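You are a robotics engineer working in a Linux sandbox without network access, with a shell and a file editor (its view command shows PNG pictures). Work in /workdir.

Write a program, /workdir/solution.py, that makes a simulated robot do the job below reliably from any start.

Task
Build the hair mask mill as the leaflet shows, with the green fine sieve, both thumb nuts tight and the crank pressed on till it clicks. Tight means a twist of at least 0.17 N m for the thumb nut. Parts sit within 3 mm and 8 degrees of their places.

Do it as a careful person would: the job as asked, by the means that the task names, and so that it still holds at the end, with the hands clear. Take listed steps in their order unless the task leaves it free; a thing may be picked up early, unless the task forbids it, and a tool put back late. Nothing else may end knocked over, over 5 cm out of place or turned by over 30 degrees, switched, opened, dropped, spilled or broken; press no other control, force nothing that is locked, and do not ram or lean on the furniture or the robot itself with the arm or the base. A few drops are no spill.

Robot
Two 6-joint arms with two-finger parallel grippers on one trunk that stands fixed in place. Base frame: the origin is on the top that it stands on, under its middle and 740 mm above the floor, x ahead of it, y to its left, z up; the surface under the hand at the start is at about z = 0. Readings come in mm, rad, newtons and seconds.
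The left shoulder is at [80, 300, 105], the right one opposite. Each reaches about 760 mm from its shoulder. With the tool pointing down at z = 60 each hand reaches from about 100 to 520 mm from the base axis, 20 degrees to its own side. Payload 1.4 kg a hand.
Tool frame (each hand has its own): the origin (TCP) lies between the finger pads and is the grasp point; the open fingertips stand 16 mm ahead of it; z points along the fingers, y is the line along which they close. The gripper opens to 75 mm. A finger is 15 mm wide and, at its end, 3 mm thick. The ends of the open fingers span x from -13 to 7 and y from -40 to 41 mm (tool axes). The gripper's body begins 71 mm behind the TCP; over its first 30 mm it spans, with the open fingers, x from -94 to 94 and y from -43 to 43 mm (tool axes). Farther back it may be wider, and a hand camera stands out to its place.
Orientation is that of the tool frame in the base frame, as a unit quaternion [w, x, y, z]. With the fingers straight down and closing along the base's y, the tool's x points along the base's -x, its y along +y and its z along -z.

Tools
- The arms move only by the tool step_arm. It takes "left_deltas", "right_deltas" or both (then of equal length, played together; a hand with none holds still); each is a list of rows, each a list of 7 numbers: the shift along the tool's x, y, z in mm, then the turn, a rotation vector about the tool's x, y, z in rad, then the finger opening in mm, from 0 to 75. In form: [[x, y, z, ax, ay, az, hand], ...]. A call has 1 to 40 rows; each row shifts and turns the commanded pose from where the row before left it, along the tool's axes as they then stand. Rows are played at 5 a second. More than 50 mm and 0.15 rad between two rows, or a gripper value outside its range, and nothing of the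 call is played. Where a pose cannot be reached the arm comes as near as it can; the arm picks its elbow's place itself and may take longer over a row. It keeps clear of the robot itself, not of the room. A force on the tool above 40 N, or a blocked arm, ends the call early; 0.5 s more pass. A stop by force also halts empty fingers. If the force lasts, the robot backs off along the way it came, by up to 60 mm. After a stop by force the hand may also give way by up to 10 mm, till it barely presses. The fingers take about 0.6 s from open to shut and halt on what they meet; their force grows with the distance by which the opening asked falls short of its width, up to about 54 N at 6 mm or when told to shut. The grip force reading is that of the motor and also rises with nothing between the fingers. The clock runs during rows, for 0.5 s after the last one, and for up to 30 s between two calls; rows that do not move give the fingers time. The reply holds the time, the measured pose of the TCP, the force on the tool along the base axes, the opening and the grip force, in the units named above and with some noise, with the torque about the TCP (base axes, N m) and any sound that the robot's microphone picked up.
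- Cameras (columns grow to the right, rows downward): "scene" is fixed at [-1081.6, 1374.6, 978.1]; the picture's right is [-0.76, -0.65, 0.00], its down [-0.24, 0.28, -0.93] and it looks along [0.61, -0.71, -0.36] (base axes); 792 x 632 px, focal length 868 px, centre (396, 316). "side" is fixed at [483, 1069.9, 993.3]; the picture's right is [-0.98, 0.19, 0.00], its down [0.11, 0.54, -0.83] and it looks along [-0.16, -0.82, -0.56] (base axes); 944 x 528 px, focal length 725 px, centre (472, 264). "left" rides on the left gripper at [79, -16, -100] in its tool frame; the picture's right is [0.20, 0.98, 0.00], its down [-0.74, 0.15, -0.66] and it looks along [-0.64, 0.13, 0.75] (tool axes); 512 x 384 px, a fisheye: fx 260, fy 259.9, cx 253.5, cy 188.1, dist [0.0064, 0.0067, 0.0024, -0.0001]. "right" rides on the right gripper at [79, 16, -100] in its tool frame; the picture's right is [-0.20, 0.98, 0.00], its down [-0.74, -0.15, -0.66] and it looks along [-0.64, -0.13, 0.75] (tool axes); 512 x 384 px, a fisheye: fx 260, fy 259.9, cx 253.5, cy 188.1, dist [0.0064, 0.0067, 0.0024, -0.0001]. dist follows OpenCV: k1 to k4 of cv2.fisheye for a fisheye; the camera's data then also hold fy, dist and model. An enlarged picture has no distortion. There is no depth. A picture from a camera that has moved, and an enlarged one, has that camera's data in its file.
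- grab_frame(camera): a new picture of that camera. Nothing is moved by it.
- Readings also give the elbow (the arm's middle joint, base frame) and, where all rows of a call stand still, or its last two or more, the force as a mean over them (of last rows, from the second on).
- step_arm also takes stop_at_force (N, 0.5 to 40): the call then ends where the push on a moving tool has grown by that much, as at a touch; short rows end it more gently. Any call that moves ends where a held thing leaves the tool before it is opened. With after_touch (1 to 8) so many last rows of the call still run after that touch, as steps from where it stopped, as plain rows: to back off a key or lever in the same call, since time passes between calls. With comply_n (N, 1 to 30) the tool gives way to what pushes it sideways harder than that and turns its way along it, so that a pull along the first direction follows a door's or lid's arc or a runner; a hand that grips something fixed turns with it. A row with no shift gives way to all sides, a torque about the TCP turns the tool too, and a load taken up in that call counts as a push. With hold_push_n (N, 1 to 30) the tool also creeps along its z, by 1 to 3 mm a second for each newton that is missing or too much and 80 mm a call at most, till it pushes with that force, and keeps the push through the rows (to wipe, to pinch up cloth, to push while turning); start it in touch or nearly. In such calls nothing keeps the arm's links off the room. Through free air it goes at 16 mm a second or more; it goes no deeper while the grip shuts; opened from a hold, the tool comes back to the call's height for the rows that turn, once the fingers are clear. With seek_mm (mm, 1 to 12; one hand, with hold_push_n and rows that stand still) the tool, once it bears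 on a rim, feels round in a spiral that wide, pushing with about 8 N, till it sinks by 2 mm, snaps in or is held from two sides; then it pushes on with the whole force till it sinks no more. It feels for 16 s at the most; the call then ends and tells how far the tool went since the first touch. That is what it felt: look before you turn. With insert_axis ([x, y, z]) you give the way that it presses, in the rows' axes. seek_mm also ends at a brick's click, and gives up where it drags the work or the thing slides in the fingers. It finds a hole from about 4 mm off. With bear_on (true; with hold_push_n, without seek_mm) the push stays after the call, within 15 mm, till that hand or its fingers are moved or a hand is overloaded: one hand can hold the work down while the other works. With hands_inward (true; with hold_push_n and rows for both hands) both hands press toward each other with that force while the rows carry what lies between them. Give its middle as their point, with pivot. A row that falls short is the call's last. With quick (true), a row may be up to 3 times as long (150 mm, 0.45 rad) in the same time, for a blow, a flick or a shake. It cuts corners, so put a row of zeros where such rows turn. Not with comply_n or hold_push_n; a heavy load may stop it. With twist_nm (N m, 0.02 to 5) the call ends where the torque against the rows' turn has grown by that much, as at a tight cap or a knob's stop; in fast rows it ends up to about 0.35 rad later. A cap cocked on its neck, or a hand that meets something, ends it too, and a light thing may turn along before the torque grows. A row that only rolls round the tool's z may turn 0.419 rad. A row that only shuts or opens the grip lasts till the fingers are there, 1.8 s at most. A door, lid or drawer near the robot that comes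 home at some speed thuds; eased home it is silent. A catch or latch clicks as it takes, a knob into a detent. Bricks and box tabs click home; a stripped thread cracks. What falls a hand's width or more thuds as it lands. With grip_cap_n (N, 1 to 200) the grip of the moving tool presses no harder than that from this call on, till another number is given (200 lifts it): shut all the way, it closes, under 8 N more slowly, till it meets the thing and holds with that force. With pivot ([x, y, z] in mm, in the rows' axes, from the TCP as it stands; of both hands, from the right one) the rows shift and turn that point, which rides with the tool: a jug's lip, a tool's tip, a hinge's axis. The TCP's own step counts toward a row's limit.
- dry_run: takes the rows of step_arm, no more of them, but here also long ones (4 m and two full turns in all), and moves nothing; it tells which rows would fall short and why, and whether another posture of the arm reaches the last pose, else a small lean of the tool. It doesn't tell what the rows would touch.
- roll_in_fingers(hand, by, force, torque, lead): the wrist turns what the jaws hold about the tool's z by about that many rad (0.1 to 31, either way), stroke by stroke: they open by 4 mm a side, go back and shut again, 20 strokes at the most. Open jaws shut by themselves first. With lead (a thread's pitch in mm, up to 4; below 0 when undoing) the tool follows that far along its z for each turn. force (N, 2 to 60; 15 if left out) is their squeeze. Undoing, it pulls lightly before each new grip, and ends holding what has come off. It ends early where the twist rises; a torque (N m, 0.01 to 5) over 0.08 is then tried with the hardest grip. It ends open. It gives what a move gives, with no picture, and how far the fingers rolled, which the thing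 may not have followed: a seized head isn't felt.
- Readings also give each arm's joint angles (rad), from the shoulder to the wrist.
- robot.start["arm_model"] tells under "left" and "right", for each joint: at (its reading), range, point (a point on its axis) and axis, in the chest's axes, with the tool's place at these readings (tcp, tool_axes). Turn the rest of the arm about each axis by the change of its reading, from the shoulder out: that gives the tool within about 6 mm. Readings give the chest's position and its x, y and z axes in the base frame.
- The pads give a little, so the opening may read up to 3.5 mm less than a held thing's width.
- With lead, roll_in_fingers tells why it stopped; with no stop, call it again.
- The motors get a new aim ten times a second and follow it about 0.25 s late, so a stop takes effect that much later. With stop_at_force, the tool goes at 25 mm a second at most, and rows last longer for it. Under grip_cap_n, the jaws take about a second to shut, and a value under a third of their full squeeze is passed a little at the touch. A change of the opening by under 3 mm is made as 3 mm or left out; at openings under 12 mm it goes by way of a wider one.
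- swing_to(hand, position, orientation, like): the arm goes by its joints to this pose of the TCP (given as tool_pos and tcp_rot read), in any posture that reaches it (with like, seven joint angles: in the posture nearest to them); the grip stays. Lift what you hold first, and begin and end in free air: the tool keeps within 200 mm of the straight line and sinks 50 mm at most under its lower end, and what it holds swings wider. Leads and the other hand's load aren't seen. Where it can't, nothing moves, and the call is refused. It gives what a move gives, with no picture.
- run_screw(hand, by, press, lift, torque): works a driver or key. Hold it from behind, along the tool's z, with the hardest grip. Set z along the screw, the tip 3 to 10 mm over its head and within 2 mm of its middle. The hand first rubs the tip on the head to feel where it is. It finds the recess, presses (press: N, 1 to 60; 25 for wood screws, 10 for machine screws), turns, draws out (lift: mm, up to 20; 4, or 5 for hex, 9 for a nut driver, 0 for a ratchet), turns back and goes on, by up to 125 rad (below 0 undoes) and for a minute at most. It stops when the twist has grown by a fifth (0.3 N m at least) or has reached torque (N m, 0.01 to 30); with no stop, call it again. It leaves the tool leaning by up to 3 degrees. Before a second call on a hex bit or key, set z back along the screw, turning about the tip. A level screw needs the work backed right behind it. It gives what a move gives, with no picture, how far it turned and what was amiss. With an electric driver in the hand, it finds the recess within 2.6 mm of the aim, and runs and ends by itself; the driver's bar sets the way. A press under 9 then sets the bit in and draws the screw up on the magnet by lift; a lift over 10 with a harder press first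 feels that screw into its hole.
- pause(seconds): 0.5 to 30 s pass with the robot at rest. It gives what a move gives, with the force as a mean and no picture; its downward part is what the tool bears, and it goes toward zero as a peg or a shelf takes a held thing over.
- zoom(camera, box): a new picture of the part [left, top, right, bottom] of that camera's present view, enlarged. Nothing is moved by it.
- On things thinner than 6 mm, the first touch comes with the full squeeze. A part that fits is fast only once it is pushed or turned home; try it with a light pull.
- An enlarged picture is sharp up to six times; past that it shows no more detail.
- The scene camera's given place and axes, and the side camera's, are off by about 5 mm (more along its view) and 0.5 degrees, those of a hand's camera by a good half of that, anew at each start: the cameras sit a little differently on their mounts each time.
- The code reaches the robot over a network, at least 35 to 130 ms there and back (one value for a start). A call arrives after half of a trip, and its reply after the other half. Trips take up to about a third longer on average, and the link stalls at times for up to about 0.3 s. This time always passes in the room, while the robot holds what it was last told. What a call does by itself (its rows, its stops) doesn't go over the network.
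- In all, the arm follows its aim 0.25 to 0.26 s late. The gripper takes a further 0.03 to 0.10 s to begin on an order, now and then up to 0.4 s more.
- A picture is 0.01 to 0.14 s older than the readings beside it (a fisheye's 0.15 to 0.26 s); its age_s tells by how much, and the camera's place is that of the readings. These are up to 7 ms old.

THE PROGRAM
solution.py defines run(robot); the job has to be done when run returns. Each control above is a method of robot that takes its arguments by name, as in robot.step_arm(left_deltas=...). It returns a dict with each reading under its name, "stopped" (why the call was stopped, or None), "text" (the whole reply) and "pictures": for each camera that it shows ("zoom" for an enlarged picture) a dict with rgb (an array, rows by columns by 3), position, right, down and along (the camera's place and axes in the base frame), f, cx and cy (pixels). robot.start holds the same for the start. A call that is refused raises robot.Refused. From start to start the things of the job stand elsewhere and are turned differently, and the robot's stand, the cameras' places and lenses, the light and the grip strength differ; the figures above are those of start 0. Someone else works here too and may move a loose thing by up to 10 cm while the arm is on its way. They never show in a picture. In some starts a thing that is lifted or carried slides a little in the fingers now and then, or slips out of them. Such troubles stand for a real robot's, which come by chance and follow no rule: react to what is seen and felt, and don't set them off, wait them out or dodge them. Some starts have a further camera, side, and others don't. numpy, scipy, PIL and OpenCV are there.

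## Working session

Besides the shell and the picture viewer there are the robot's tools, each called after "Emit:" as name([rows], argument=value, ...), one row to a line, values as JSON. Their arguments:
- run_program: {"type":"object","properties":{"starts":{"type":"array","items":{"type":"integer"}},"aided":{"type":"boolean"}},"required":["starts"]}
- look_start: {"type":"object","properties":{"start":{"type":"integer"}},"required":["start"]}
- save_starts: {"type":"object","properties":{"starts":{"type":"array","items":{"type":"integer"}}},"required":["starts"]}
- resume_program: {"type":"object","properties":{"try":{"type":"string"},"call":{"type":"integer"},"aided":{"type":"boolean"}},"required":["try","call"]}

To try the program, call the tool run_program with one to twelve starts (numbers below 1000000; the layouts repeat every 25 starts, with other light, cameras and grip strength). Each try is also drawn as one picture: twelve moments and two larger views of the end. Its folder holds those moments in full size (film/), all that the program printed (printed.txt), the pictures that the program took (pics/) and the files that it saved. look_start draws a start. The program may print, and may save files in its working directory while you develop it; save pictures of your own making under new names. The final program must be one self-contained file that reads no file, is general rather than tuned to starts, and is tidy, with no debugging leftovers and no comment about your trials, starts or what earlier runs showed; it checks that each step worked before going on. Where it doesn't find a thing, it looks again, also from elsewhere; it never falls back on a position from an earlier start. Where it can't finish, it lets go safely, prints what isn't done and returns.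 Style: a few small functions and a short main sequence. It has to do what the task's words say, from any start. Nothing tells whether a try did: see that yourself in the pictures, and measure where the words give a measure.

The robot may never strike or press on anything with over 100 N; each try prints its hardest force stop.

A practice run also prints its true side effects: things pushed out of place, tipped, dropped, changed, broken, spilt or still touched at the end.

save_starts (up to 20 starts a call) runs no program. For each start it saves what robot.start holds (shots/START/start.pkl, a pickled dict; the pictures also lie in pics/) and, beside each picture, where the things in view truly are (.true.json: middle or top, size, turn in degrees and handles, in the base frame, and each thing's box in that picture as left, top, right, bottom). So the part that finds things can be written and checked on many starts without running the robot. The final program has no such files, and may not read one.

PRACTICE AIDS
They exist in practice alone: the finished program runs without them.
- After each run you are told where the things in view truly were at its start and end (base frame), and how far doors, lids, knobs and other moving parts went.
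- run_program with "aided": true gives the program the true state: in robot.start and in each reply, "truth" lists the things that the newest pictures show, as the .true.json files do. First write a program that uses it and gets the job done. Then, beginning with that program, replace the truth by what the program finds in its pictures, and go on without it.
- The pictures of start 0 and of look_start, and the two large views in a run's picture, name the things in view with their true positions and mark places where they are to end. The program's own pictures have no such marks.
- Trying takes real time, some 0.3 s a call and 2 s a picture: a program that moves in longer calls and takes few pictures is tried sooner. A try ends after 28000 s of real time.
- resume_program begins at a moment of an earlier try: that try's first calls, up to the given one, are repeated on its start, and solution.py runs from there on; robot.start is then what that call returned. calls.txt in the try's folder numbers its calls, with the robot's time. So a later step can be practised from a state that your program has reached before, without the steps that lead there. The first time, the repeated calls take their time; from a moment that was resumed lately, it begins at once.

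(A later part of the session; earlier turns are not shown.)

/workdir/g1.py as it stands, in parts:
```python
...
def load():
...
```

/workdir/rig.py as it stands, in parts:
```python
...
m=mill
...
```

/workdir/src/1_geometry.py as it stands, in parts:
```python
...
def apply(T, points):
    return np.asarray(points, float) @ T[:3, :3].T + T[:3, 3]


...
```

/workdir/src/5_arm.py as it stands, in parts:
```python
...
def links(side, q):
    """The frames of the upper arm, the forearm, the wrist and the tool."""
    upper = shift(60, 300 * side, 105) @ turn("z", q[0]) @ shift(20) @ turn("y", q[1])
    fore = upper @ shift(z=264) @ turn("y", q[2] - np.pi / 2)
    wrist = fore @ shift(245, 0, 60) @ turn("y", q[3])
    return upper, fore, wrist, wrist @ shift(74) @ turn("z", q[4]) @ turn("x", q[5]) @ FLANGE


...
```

View /workdir/pics/a.png

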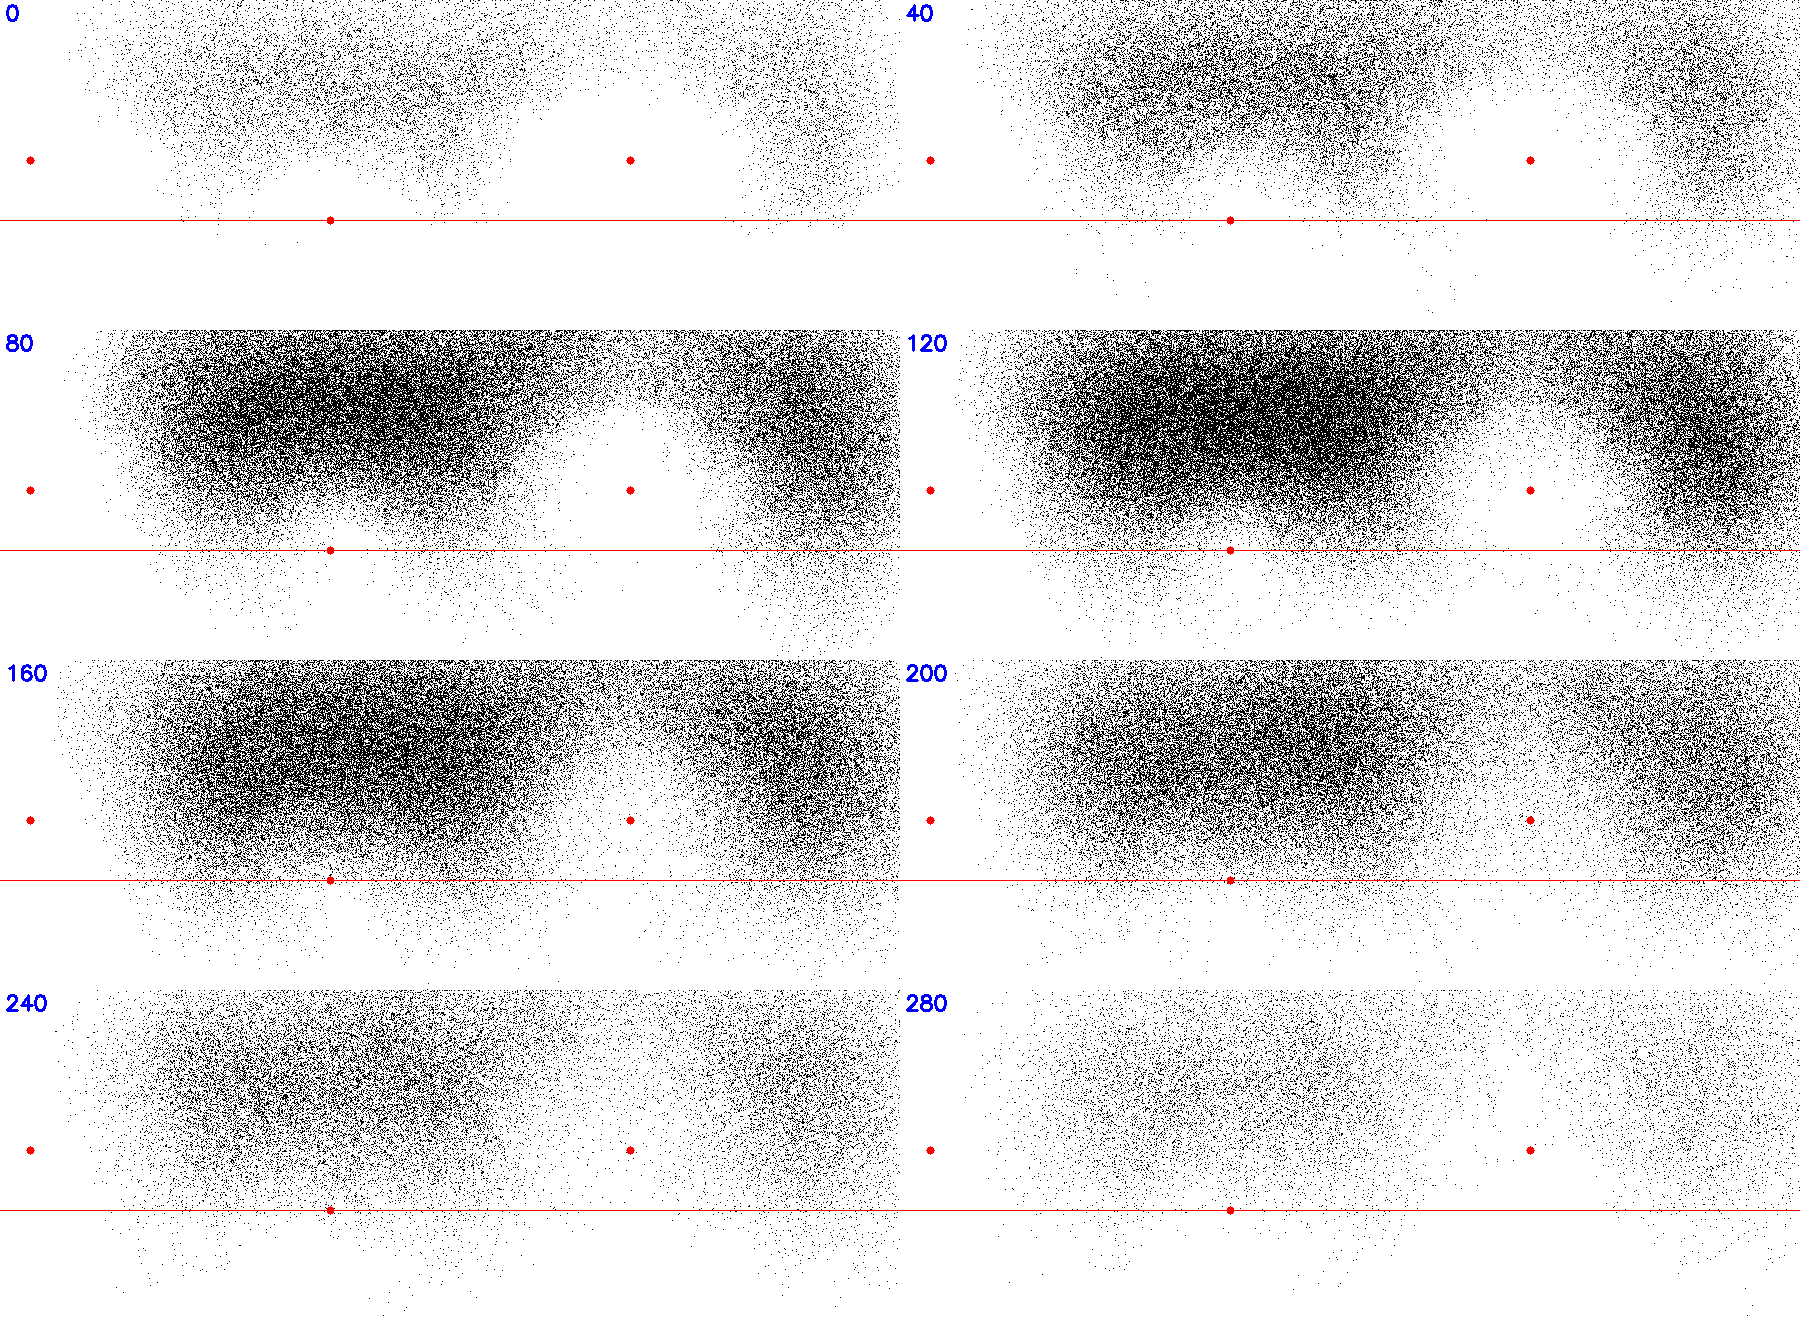

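```bash
cd /workdir && cat > g3.py <<'E'
from g1 import *
B,Fq,C=load()
Fq=Fq+[b[0] for b in B]
zs=np.arange(20,420,2.)
mast=np.c_[-np.maximum(zs-90,0)*.33,0*zs,zs]
P=np.concatenate([m.apply(m.inv(m.links(-1,q)[3]),mast) for q in Fq])
ims=[]
for z0 in range(-250,50,25):
    S=P[(P[:,2]>z0)&(P[:,2]<z0+25)]
    im=np.full((400,400,3),255,np.uint8)
    u=(200+S[:,0]).astype(int);v=(200-S[:,1]).astype(int);ok=(u>=0)&(u<400)&(v>=0)&(v<400)
    im[v[ok],u[ok]]=0
    for b in m.BODY_BALLS:
        if abs(b[2]-z0-12)<b[3]+12: cv2.circle(im,(int(200+b[0]),int(200-b[1])),int(b[3]),(0,0,255))
    for k in (-100,0,100): cv2.line(im,(200+k,0),(200+k,400),(255,200,0));cv2.line(im,(0,200+k),(400,200+k),(255,200,0))
    cv2.putText(im,str(z0),(5,20),0,.7,(255,0,0),2);ims.append(im)
cv2.imwrite('pics/a.png',np.vstack([np.hstack(ims[i:i+4]) for i in range(0,12,4)]))
E
./r g3.py
```

```text
(no output)
```

View /workdir/pics/a.png

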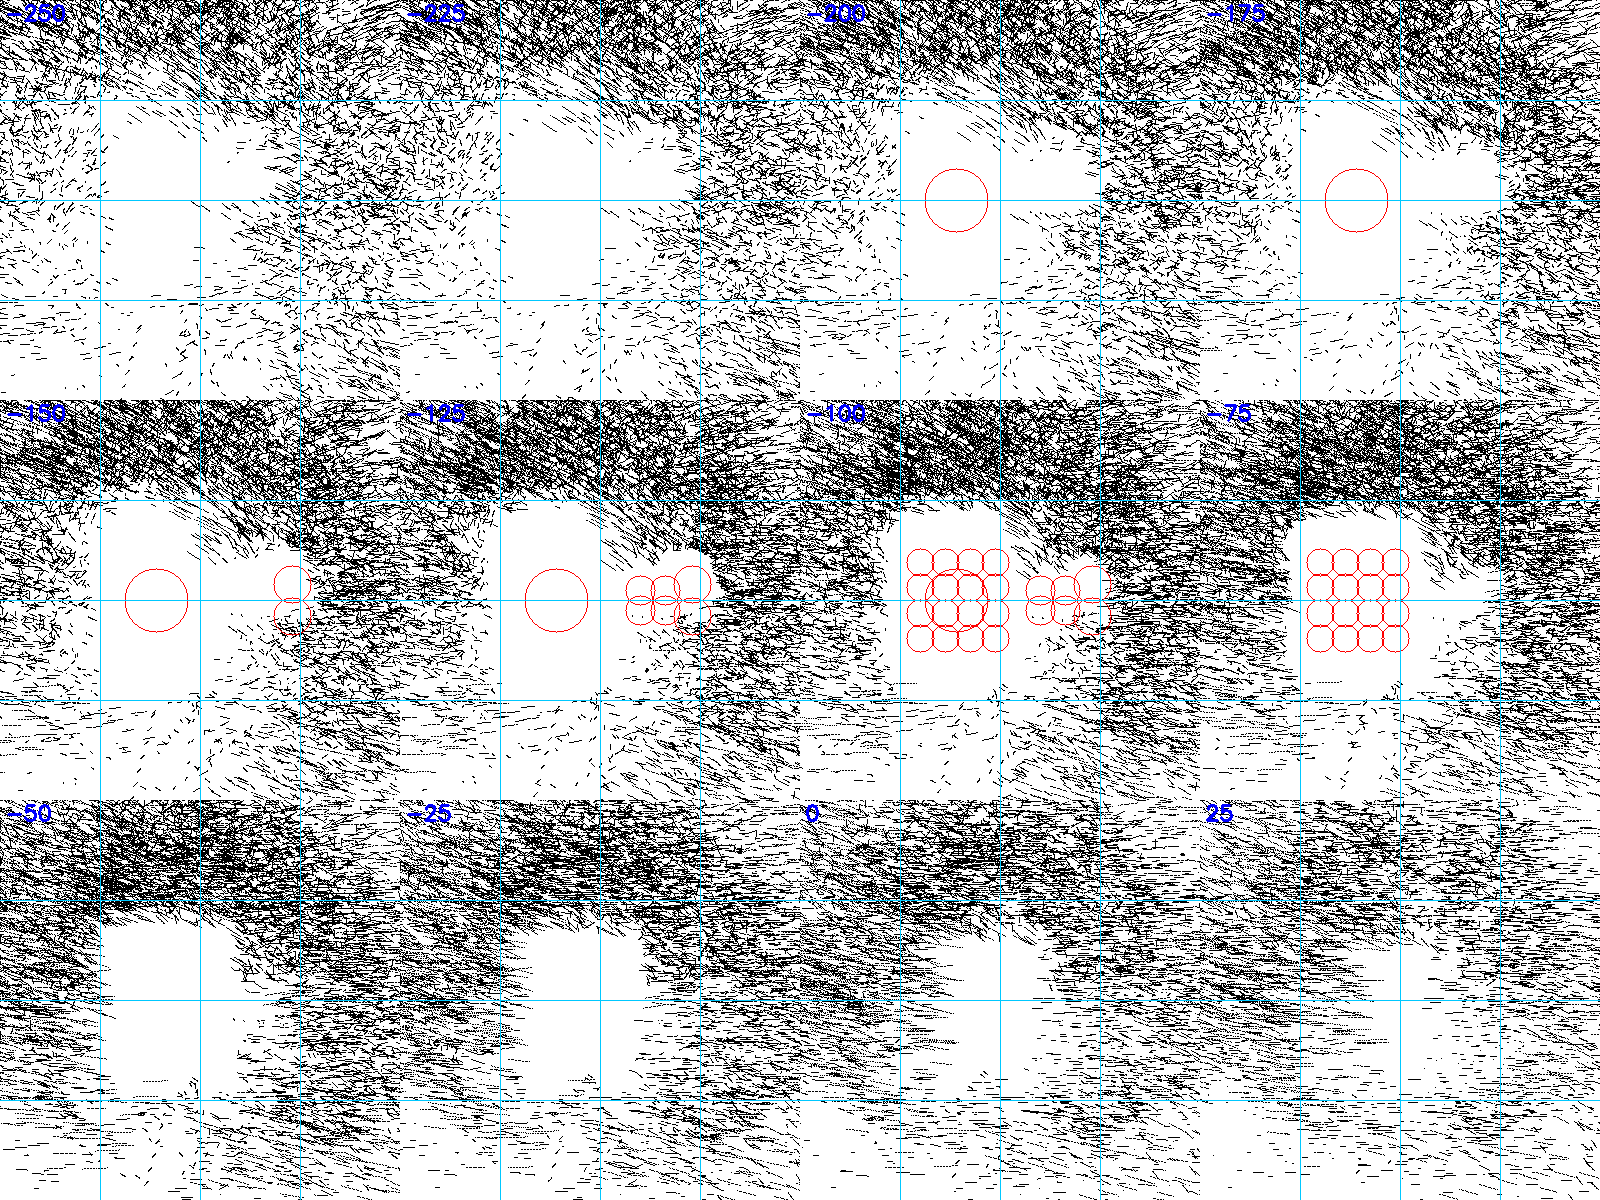

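```bash
cd /workdir; ls; wc -l src/*.py; cat src/1_geometry.py src/2_shapes.py
```

```text
__pycache__
a.txt
an1.py
b.txt
bak
base.py
c2.pkl
c2.py
c3.py
c_finger.py
c_parts.py
cal.py
calib.py
cfg.json
ck.py
col.py
d1.py
d2.py
d3.py
d4.py
d5.py
d6.py
dev.py
e1.py
e2.py
e3.py
ed.py
exp.py
g1.py
g2.py
g3.py
geo.py
harness.py
kin.py
lay.py
mont.py
o1.py
o2.py
o3.py
o4.py
o5.py
o6.py
off.py
ov.py
p1.py
p2.py
p3.py
p4.py
p5.py
pics
r
rig.py
rp.py
runs
sc11.pkl
sc12.pkl
sc14.pkl
sc21.pkl
sc22.pkl
sc3.pkl
sc5.pkl
sc9.pkl
sets.py
shots
solution.py
src
standfits.pkl
start0
sv11.pkl
sv12.pkl
sv14.pkl
sv21.pkl
sv22.pkl
sv3.pkl
sv5.pkl
sv9.pkl
svy.py
svy2.py
t1.py
t2.py
t3.py
t4.py
t5.py
vis.py
  191 src/1_geometry.py
  105 src/2_shapes.py
  142 src/3_camera.py
   47 src/4_filter.py
  261 src/5_arm.py
  223 src/6_scene.py
  210 src/7_planning.py
  316 src/8_skills.py
  104 src/9_main.py
 1599 total
"""Build the hair mask mill with two soft arms, guided by the hand cameras.

Lengths are in mm and angles in rad. A pose is a 4 x 4 matrix.
"""
import contextlib
import functools
import itertools
from dataclasses import dataclass

import cv2
import numpy as np
from scipy.linalg import block_diag
from scipy.ndimage import binary_erosion, label
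from scipy.spatial import ConvexHull, cKDTree
from scipy.spatial.transform import Rotation

DEG = np.pi / 180
norm = np.linalg.norm


class Trouble(Exception):
    """A step did not work out."""


# ---------------------------------------------------------------- poses

def shift(x=0.0, y=0.0, z=0.0):
    T = np.eye(4)
    T[:3, 3] = x, y, z
    return T


def turn(axis, angle):
    i, j = {"x": (1, 2), "y": (2, 0), "z": (0, 1)}[axis]
    T = np.eye(4)
    T[i, i] = T[j, j] = np.cos(angle)
    T[j, i] = np.sin(angle)
    T[i, j] = -T[j, i]
    return T


def twist(v):
    """The pose of a shift and a rotation vector."""
    T = shift(*v[:3])
    T[:3, :3] = cv2.Rodrigues(np.array(v[3:], float))[0]
    return T


def untwist(T):
    return np.r_[T[:3, 3], Rotation.from_matrix(T[:3, :3]).as_rotvec()]


def about(point, T):
    """A motion T carried out about a point."""
    return shift(*point) @ T @ shift(*-np.array(point))


def inv(T):
    out = np.eye(4)
    out[:3, :3] = T[:3, :3].T
    out[:3, 3] = -T[:3, 3] @ T[:3, :3]
    return out


def apply(T, points):
    return np.asarray(points, float) @ T[:3, :3].T + T[:3, 3]


def unit(v):
    return v / (norm(v, axis=-1, keepdims=True) + 1e-12)


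def slopes(function, x, step=1e-5):
    """The Jacobian of a function at x."""
    y = function(x)
    return np.stack([(function(x + d) - y) / step for d in np.eye(len(x)) * step], -1)


# ---------------------------------------------------------------- shapes
# An edge sample is a row: point, tangent, the normals of its two faces, and whether it is a crease.

class Lathe:
    """A profile of (r, z) corners swept round a point or round a core rectangle."""

    def __init__(self, profile, at=np.eye(4), core=(0, 0), hole=False):
        self.profile, self.core = np.array(profile, float), np.array(core, float)
        self.at, self.hole = at, hole
        self.low = self.profile[:, 1].min()
        cells = np.round((self.profile - [0, self.low]) * 10 + [0, 1]).astype(np.int32)
        self.section = cv2.fillPoly(np.zeros(cells.max(0)[::-1] + 2, np.uint8), [cells], 1)

    def holds(self, points):
        X = apply(inv(self.at), points)
        r = norm(np.maximum(abs(X[:, :2]) - self.core, 0), axis=1)
        rows, columns = self.section.shape
        return self.section[np.clip((X[:, 2] - self.low) * 10 + 1.5, 0, rows - 1).astype(int),
                            np.minimum(r * 10 + .5, columns - 1).astype(int)] > 0

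    def ring(self, angles):
        out = np.c_[np.cos(angles), np.sin(angles), 0 * angles]
        return np.sign(out) * [*self.core, 0], out

    def edges(self):
        up, rows = np.array([0, 0, 1.]), []
        runs = np.roll(self.profile, -1, 0) - self.profile
        faces = unit(runs[:, ::-1] * [1, -1])

        def normal(k, out):
            return out * faces[k, 0] + up * faces[k, 1]

        for k, ((r, z), (dr, dz)) in enumerate(zip(self.profile, runs)):
            if r > 0:
                centre, out = self.ring(midpoints(4 * np.clip(int(r * .8), 1, 16)) * 2 * np.pi)
                for axis, sign in itertools.product((0, 1), (1, -1)):
                    along = np.outer(midpoints(self.core[axis]) * 2 - 1, np.eye(3)[axis] * self.core[axis])
                    side = np.eye(3)[1 - axis] * sign
                    centre = np.r_[centre, along + side * self.core[1 - axis]]
                    out = np.r_[out, along * 0 + side]
                rows.append(np.c_[centre + out * r + up * z, np.cross(up, out), normal(k - 1, out),
                                  normal(k, out), np.full(len(out), faces[k - 1] @ faces[k] < .75)])
            if abs(faces[k, 0]) > .3 and 2 * r + dr > 0:
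                angles = midpoints(48) * 2 * np.pi
                centre, out = self.ring(angles)
                before, after = (normal(k, self.ring(angles + d)[1]) for d in (-np.pi / 48, np.pi / 48))
                for t in midpoints(np.hypot(dr, dz) / 2):
                    rows.append(np.c_[centre + out * (r + t * dr) + up * (z + t * dz),
                                      unit(out * dr + up * dz), before, after, np.zeros(48)])
        E, R = np.concatenate(rows), self.at[:3, :3]
        N = -R if self.hole else R
        return np.c_[apply(self.at, E[:, :3]), E[:, 3:6] @ R.T, E[:, 6:9] @ N.T, E[:, 9:12] @ N.T, E[:, 12]]


class Block:
    """The convex hull of some corners."""
    hole = False

    def __init__(self, corners):
        self.hull = ConvexHull(corners)

    def holds(self, points):
        planes = self.hull.equations
        return (points @ planes[:, :3].T + planes[:, 3] < 0).all(1)

    def edges(self):
        hull, rows = self.hull, []
        for f, g in ((f, g) for f, others in enumerate(hull.neighbors) for g in others if f < g):
            m, n = hull.equations[[f, g], :3]
            if m @ n < .97:
                a, b = hull.points[np.intersect1d(hull.simplices[f], hull.simplices[g])]
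                rows += [np.r_[a + t * (b - a), unit(b - a), m, n, m @ n < .75] for t in midpoints(norm(b - a) / 2)]
        return np.array(rows)


class Shape:
    """Solids and holes, laid over one another in turn."""

    def __init__(self, tinted, *others):
        self.solids = [*tinted, *others]
        self.edges = np.concatenate([solid.edges() for solid in self.solids])
        patch = np.concatenate([solid.edges()[:, :3] for solid in tinted])
        self.patch = patch[ConvexHull(patch).vertices]
        self.points = self.edges[:, :3]
        self.low, self.high = self.points.min(0), self.points.max(0)
        self.middle = self.points.mean(0)
        self.radius = norm(self.points - self.middle, axis=1).max()

    def holds(self, points):
        near = ((points > self.low - .5) & (points < self.high + .5)).all(-1)
        X = points[near]
        inside = np.zeros(len(X), bool)
        for solid in self.solids:
            inside = inside & ~solid.holds(X) if solid.hole else inside | solid.holds(X)
        near[near] = inside
        return near


def midpoints(count):
    count = int(np.ceil(count))
    return (np.arange(count) + .5) / max(count, 1)


def tube(outer, z0, z1, inner=0):
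    return [(inner, z0), (outer, z0), (outer, z1), (inner, z1)]


def pin(r, z0, z1, chamfer):
    return [(0, z0), (r, z0), (r, z1 - chamfer), (r - chamfer, z1), (0, z1)]


def box(xs, ys, zs):
    return list(itertools.product(xs, ys, zs))
# ---------------------------------------------------------------- the kit and the gripper
# A part's origin is the middle of its underside. The first solids of a shape have the part's own colour.

POST_X, STUD_TOP, FINGERTIP = 60, 140, 15
POST = [(0, 14.5), (6.95, 14.5), (6.95, 112.2), *pin(2.93, 112.2, STUD_TOP, 1)[1:]]
STAND = Shape([Lathe([(0, 3.5), (18.2, 3.5), (18.2, 13.3), (17, 14.5), (0, 14.5)], core=(61.5, 27.4))],
              Lathe(tube(29.9, 14.5, 19.3, 27.4)), Lathe(POST, shift(-POST_X)), Lathe(POST, shift(POST_X)))
CUP = Shape([Lathe([(0, 0), (25, 0), (29, 58), (26.85, 58), (23, 3), (0, 3)])])
HOPPER = Shape([Lathe([(21.9, 0), (30, 0), (30, 16), (45, 46), (41.8, 46), (26.9, 16), (26.9, 3), (21.9, 3)]),
                *(Block(box((43 * s, 72 * s), (-11, 11), (38, 46))) for s in (1, -1))],
               *(Lathe(tube(3.63, 38, 46), shift(x), hole=True) for x in (-POST_X, POST_X)))
SIEVE = Shape([Lathe(tube(26, 0, 3, 23.5)), Lathe(pin(3.8, 3, 26, 1.35))], Lathe(tube(23.5, 0, 2.7)))
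PADDLE = Shape([Lathe(tube(8, 0, 35)), Lathe(pin(4.6, 35, 72, 1.3)),
                *(Block(apply(turn("z", a * DEG) @ shift(z=5.8) @ turn("x", 53 * DEG),
                              box((6, 23.4), (-6.2, 6.2), (-1.3, 1.3)))) for a in (0, 120, 240))])
BAR = Shape([Block(box((-73, 73), (-12, 12), (0, 10)))],
            *(Lathe(tube(r, 0, 10), shift(x), hole=True) for x, r in ((-POST_X, 3.6), (0, 5.5), (POST_X, 3.6))))
NUT = Shape([Lathe([(3.5, 0), (7, 0), (7, 3), (11.2, 3), (11.2, 13), (10.7, 14), (3.5, 14)])])
RING = Shape([Lathe([(5.5, 0), (10.25, 0), (10.25, 8.4), (9.65, 9), (6.3, 9), (5.5, 8.2)])])
CRANK = Shape([Block([(x + r * np.cos(a), s * (9.4 - r + r * np.sin(a)), z) for s in (1, -1) for z in (0, 13.8)
                      for x, r, first in ((37, 9, 0), (-6.8, 3.2, 90))
                      for a in np.linspace(first, first + 90, 5) * DEG])],
              Lathe([(0, 14.8), (7.55, 14.8), (10.1, 19.8), (10.1, 33), (7.55, 38), (0, 38)], shift(36.2)))
BODY = Shape([Block(box((-92, 10), (-50, 50), (-95, -58)))])


def finger_blocks(side, opening):
    tip, knee, root = (box((back, 7), side * (opening / 2 + np.array(thickness)), [z]) for back, thickness, z in
                       ((-5.7, (.25, 2.9), FINGERTIP), (-25.8, (.25, 7.5), -11.6), (-71, (4.7, 25), -54.1)))
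    return [Block(tip + knee), Block(knee + root)]


@functools.cache
def fingers(opening):
    return Shape(finger_blocks(1, opening) + finger_blocks(-1, opening))


@dataclass(eq=False)
class Grip:
    """The tool's pose in a part's frame, the width it holds, the width it opens to and how awkward it is."""
    tool: np.ndarray
    width: float
    opening: float
    cost: float
    tilt: np.ndarray = None  # for a grip that only turns a part up: how far short of upright it sets it down


def grips(x, low, width, headings, cost=0., leans=(0, 10, 20, 30, 40, -15, -27)):
    """Grips from above with the fingertips down to a height; the tool leans about the line it closes along."""
    return [Grip(shift(x, 0, low + 4 * np.cos(lean) + 6 * abs(np.sin(lean))) @ turn("z", heading * DEG)
                 @ turn("y", np.pi - lean) @ shift(z=4 - FINGERTIP), width, min(width + 18, 75), cost + 2 * lean ** 2)
            for heading in headings for lean in np.array(leans) * DEG]


def knob_grips():
    """Grips on the crank as it lies on its side. They can turn it nearly upright, from where it drops onto its underside."""
    return [Grip(shift(36.2, 0, 27) @ turn("x", side * slant * DEG) @ turn("z", heading * DEG) @ turn("y", np.pi)
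                 @ shift(z=5 - FINGERTIP), 20.2, 38, 0., about((0, 9.4 * side, 0), turn("x", -side * 18 * DEG)))
            for side in (1, -1) for heading in (90, -90) for slant in (48, 56, 64, 78, 90, 105)]


UPRIGHT = (np.eye(4),)


@dataclass(eq=False)
class Kind:
    """A sort of part: how it looks, how it is held and where it goes on the stand."""
    name: str
    shape: Shape
    tint: callable          # about 1 for its colour, from a pixel's warmth, rosiness and lightness
    folds: int              # how many turns about its z look the same; 0 if all do
    grips: list = ()
    seats: list = ()        # its places in the stand's frame
    mouths: tuple = ()      # at what heights above its seat it has to be lined up, with which part and how closely
    rests: tuple = UPRIGHT  # the ways it may lie on the table
    tumbles: list = ()      # the grips for when it does not stand upright
    spares: list = ()       # grips that hide the stand from the camera and only serve on the table
    squeeze: float = 35
    proud: float = 0        # how far above its seat it stays until it is screwed home
    snaps: bool = False
    faintest: float = .33   # the poorest fit of its edges that still shows it on its seat


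THUMB_NUT = Kind("thumb nut", NUT, lambda warm, rosy, light: warm / .8, 0, grips(0, 3, 22.4, [0]),
                 [shift(-POST_X, 0, 130), shift(POST_X, 0, 130)], [(10, "stand", .5)], proud=6.2)
KIT = [
    Kind("stand", STAND, lambda warm, rosy, light: -warm / 1.25, 2),
    Kind("cup", CUP, lambda warm, rosy, light: rosy / .9, 0, grips(0, 45, 57.5, [0]),
         [shift(z=14.5)], [(4.8, "stand", 1)], squeeze=20),
    Kind("hopper", HOPPER, lambda warm, rosy, light: (.3 - warm) / .42 * (light > -.9) * (warm > -.9), 2,
         grips(-62, 36, 22, [0]), [shift(z=74)], [(28, "stand", .6)], spares=grips(-62, 36, 22, [180], 1)),
    Kind("fine sieve", SIEVE, lambda warm, rosy, light: -rosy / .4, 0, grips(0, 12, 7.6, [0]),
         [shift(z=77)], [(13, "hopper", 1.2)]),
    Kind("paddle", PADDLE, lambda warm, rosy, light: -light / .9, 3, grips(0, 21, 16, range(0, 120, 15)),
         [shift(z=80) @ turn("z", -90 * DEG)], [(23, "fine sieve", .6)], faintest=.22),
    Kind("bridge bar", BAR, lambda warm, rosy, light: warm / .9, 2, grips(0, 1.8, 24, [0]) + grips(30, 1.8, 24, [0, 180], 2),
         [shift(z=120)], [(32, "paddle", .8), (20, "stand", .8)]),
    THUMB_NUT,
    THUMB_NUT,
    Kind("spacer ring", RING, lambda warm, rosy, light: -warm / 1.1 * (rosy < .4), 0, grips(0, 1.8, 20.5, [0]),
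         [shift(z=130)], [(22, "paddle", .7)]),
    Kind("crank", CRANK, lambda warm, rosy, light: -rosy / .9, 1, grips(2, 2.5, 18.8, [0, 180]),
         [shift(z=139)], [(13, "paddle", .8)], (*UPRIGHT, *(shift(z=9.7) @ turn("x", s * 90 * DEG) for s in (1, -1))),
         knob_grips(), snaps=True),
]
```

```bash
cd /workdir; cat src/3_camera.py src/4_filter.py
```

```text
# ---------------------------------------------------------------- pictures

COMPASS = np.c_[np.cos(midpoints(16) * 2 * np.pi), np.sin(midpoints(16) * 2 * np.pi)]


class Picture:
    """A plain (fisheye) or enlarged (pinhole) picture of a hand camera."""

    def __init__(self, data, arm):
        self.rgb, self.arm, self.q, self.width = data["rgb"], arm, arm.q, arm.width
        self.size = np.array(self.rgb.shape[1::-1])
        self.focal = np.array([data["f"], data.get("fy", data["f"])])
        self.centre = np.array([data["cx"], data["cy"]]) - .5
        self.lens = np.r_[data["dist"][::-1], 1] if "dist" in data else None

    def project(self, X):
        if self.lens is None:
            scale = 1 / np.maximum(X[..., 2], 1e-3)
        else:
            r = np.hypot(X[..., 0], X[..., 1]) + 1e-9
            angle = np.arctan2(r, X[..., 2])
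            scale = angle * np.polyval(self.lens, angle ** 2) / r
        return X[..., :2] * scale[..., None] * self.focal + self.centre

    def ray(self, pixel):
        x = (pixel - self.centre) / self.focal
        if self.lens is None:
            return unit(np.r_[x, 1])
        angle = norm(x)
        for _ in range(6):
            angle = norm(x) / np.polyval(self.lens, angle ** 2)
        return np.r_[unit(x) * np.sin(angle), np.cos(angle)]

    def shows(self, X, border=4):
        u = self.project(X)
        return (u > border).all(-1) & (u < self.size - border).all(-1) & (X[..., 2] > .5 * norm(X, axis=-1))

    def smooth(self):
        """The picture with less grain and stronger colours."""
        image = cv2.GaussianBlur(self.rgb.astype(np.float32), (0, 0), 1.0)
        return 2 * image - image.mean(2, keepdims=True)

    def colours(self):
        """How warm, how rosy and how light each pixel is; all are 0 for the table's wood."""
        red, green, blue = np.log(cv2.GaussianBlur(self.rgb / self.arm.wood, (0, 0), .7) + .04).transpose(2, 0, 1)
        return 1.3 * red + green - 2.3 * blue, 2.3 * red - 3.6 * green + 1.3 * blue, (red + green + blue) / 3

    def wood(self, least):
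        """Where the table shows. Glare makes it look less warm, nearly like the walls."""
        warm, rosy, light = self.colours
        return (cv2.GaussianBlur(warm, (0, 0), 1.5) > least) & (warm < .65) & (abs(rosy) < .3) & (light > -.8)

    def table(self):
        """Where the bare table surely shows: in large patches with the wood's colour and its grain."""
        warm = self.colours[0]
        grain = np.minimum(abs(cv2.GaussianBlur(warm, (0, 0), 1.2) - cv2.GaussianBlur(warm, (0, 0), 4)), .1)
        sure = cv2.morphologyEx(self.wood(.03).astype(np.uint8), cv2.MORPH_CLOSE, np.ones((35, 35))) > 0
        labels = label(binary_erosion(self.wood(-.3) & sure, iterations=2))[0]
        areas, grains = np.bincount(labels.ravel()), np.bincount(labels.ravel(), grain.ravel())
        return (labels > 0) & ((areas > 3000) & (grains > .02 * areas))[labels]

    def edge_peaks(self, pixels, normals, reach):
        """Strength (0 to 1) and place of the edges that cross each normal."""
        steps, image = np.arange(-reach - 2, reach + 3.), self.smooth
        line = pixels[:, None] + normals[:, None] * steps[:, None]
        beside = (normals[:, ::-1] * [1, -1])[:, None]
        a, b, c = (cv2.remap(image, (line + k * beside).astype(np.float32), None, cv2.INTER_LINEAR,
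                             borderMode=cv2.BORDER_REPLICATE) for k in (-1.5, 0, 1.5))
        colour, askew = (a + b + c) / 3, norm(c - a, axis=2)[:, 2:-2] / 3
        slope = norm(colour[:, 2:] - colour[:, :-2], axis=2) / 2
        a, b, c = slope[:, :-2], slope[:, 1:-1], slope[:, 2:]
        peak = (b > a) & (b >= c) & (askew < .6 * b)
        faint = .05 * (colour[:, 2:-2].mean(2) + 25)
        return peak * b ** 2 / (b ** 2 + faint ** 2), steps[2:-2] + peak * .5 * (a - c) / np.minimum(a - 2 * b + c, -1e-9)


def visible_edges(shape, T, screens):
    """The edge samples that a camera at the origin sees of a shape at T, past the (shape, pose) screens."""
    E = shape.edges
    sight = unit(inv(T)[:3, 3] - E[:, :3])
    a, b = (sight * E[:, 6:9]).sum(1), (sight * E[:, 9:12]).sum(1)
    facing = (a * b <= 0) | ((E[:, 12] > 0) & (a > 0) & (b > 0))
    E, sight = E[facing], sight[facing]
    steps = np.r_[.7, 1.3, np.arange(2, 20.), np.arange(20, 80, 1.7), np.linspace(80, norm(apply(T, shape.middle)), 40)]
    rays = (E[:, :3] + .3 * unit(E[:, 6:9] + E[:, 9:12]))[:, None] + sight[:, None] * steps[:, None]
    hidden = shape.holds(rays).any(1)
    for screen, pose in screens:
        hidden[~hidden] = screen.holds(apply(inv(pose) @ T, rays[~hidden])).any(1)
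    return E[~hidden]


class Outline:
    """The edges found in one picture near those of a shape."""

    def __init__(self, picture, edges, T, reach):
        self.picture, self.points = picture, edges[:, :3]
        X = apply(T, self.points)
        self.pixels = picture.project(X)
        along = picture.project(X + edges[:, 3:6] @ T[:3, :3].T * .1) - self.pixels
        self.normals = unit(along[:, ::-1] * [1, -1])
        self.scale = picture.focal[0] / norm(X, axis=1)
        self.strength, self.place = picture.edge_peaks(self.pixels, self.normals, int(2 * reach * self.scale.max()) + 3)

    def offsets(self, T):
        return ((self.picture.project(apply(T, self.points)) - self.pixels) * self.normals).sum(1)

    def match(self, T, reach):
        """For each sample: how well it lies on an edge, the miss in pixels, and the miss's weight."""
        spread = np.maximum(.6 * reach * self.scale, .9)
        miss = self.place - self.offsets(T)[:, None]
        merit = self.strength * np.exp(-.5 * (miss / spread[:, None]) ** 2)
        best = np.arange(len(miss)), merit.argmax(1)
        return merit[best], miss[best], merit[best] / np.maximum(spread, .25 * self.scale) ** 2 / max(4, len(miss) / 30)


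@dataclass
class Fit:
    """A pose, how well it lies on the edges (0 to 1), their hold on it, their pull and how many samples told so."""
    pose: np.ndarray
    score: float = 0.
    information: np.ndarray = None
    pull: np.ndarray = None
    count: int = 1


def fit_edges(pictures, shape, T, prior, stiffness, screens, reach):
    """Refine a shape's pose T in the camera's frame; a spring ties it to the prior pose."""
    for span in (reach, reach / 2, min(reach / 3, .8), .5):
        edges = visible_edges(shape, T, screens)
        shown = [(picture, edges[picture.shows(apply(T, edges[:, :3]))]) for picture in pictures]
        outlines = [Outline(picture, part, T, span) for picture, part in shown if len(part) > 5]
        if not outlines:
            return Fit(T)
        J = np.concatenate([slopes(lambda v: o.offsets(T @ twist(v)), np.zeros(6)) for o in outlines])
        for k in range(5):
            merit, miss, weight = np.concatenate([o.match(T, span * .85 ** k) for o in outlines], axis=1)
            information = J.T @ (J * weight[:, None])
            pull = J.T @ (weight * miss) - stiffness @ untwist(inv(prior) @ T)
            T = T @ twist(np.linalg.solve(stiffness + information, pull))
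    return Fit(T, merit.sum() / (len(merit) + 5), information, stiffness @ untwist(inv(prior) @ T), len(merit))
# ---------------------------------------------------------------- estimation

def spread(*sigmas):
    """Standard deviations of a pose, given in mm and degrees."""
    return np.array(sigmas) * [1, 1, 1, DEG, DEG, DEG]


class Filter:
    """A Kalman filter over corrections x to the arms' readings and to the poses of the parts."""

    def __init__(self):
        self.x, self.P = np.zeros(0), np.zeros((0, 0))

    def add(self, sigmas):
        self.x, self.P = np.r_[self.x, 0 * sigmas], block_diag(self.P, np.diag(sigmas ** 2))
        return np.arange(len(self.x))[-len(sigmas):]

    def loosen(self, slots, sigmas):
        self.P[slots, slots] += sigmas ** 2

    def fade(self, slots, keep, sigmas):
        """Keep a share of what is known and draw the rest anew."""
        self.x[slots] *= keep
        self.P[slots] *= keep
        self.P[:, slots] *= keep
        self.loosen(slots, sigmas * np.sqrt(1 - keep ** 2))

    def predict(self, model, slots, x):
        """A pose that depends on some slots of x, and its Jacobian."""
        T, pick = model(x), np.eye(len(x))[slots]
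        return T, slopes(lambda v: untwist(inv(T) @ model(x + v @ pick)), np.zeros(len(slots))) @ pick

    def update(self, model, slots, fit, noise):
        """Take in what the edges in a picture say about a pose."""
        x = self.x
        for _ in range(3):
            T, J = self.predict(model, slots, x)
            gain = self.P @ J.T @ np.linalg.inv(np.eye(6) + fit.information @ (J @ self.P @ J.T + noise))
            x, last = self.x + gain @ (fit.pull - fit.information @ (untwist(inv(fit.pose) @ T) + J @ (self.x - x))), x
            if norm((J @ (x - last))[3:]) < .5 * DEG:
                break
        P = self.P - gain @ fit.information @ J @ self.P
        self.x, self.P = x, (P + P.T) / 2

    def insist(self, model, slots, sigmas):
        """Take in that a pose is about the identity."""
        self.update(model, slots, Fit(np.eye(4), 1., np.diag(sigmas ** -2), np.zeros(6)), np.zeros((6, 6)))
```

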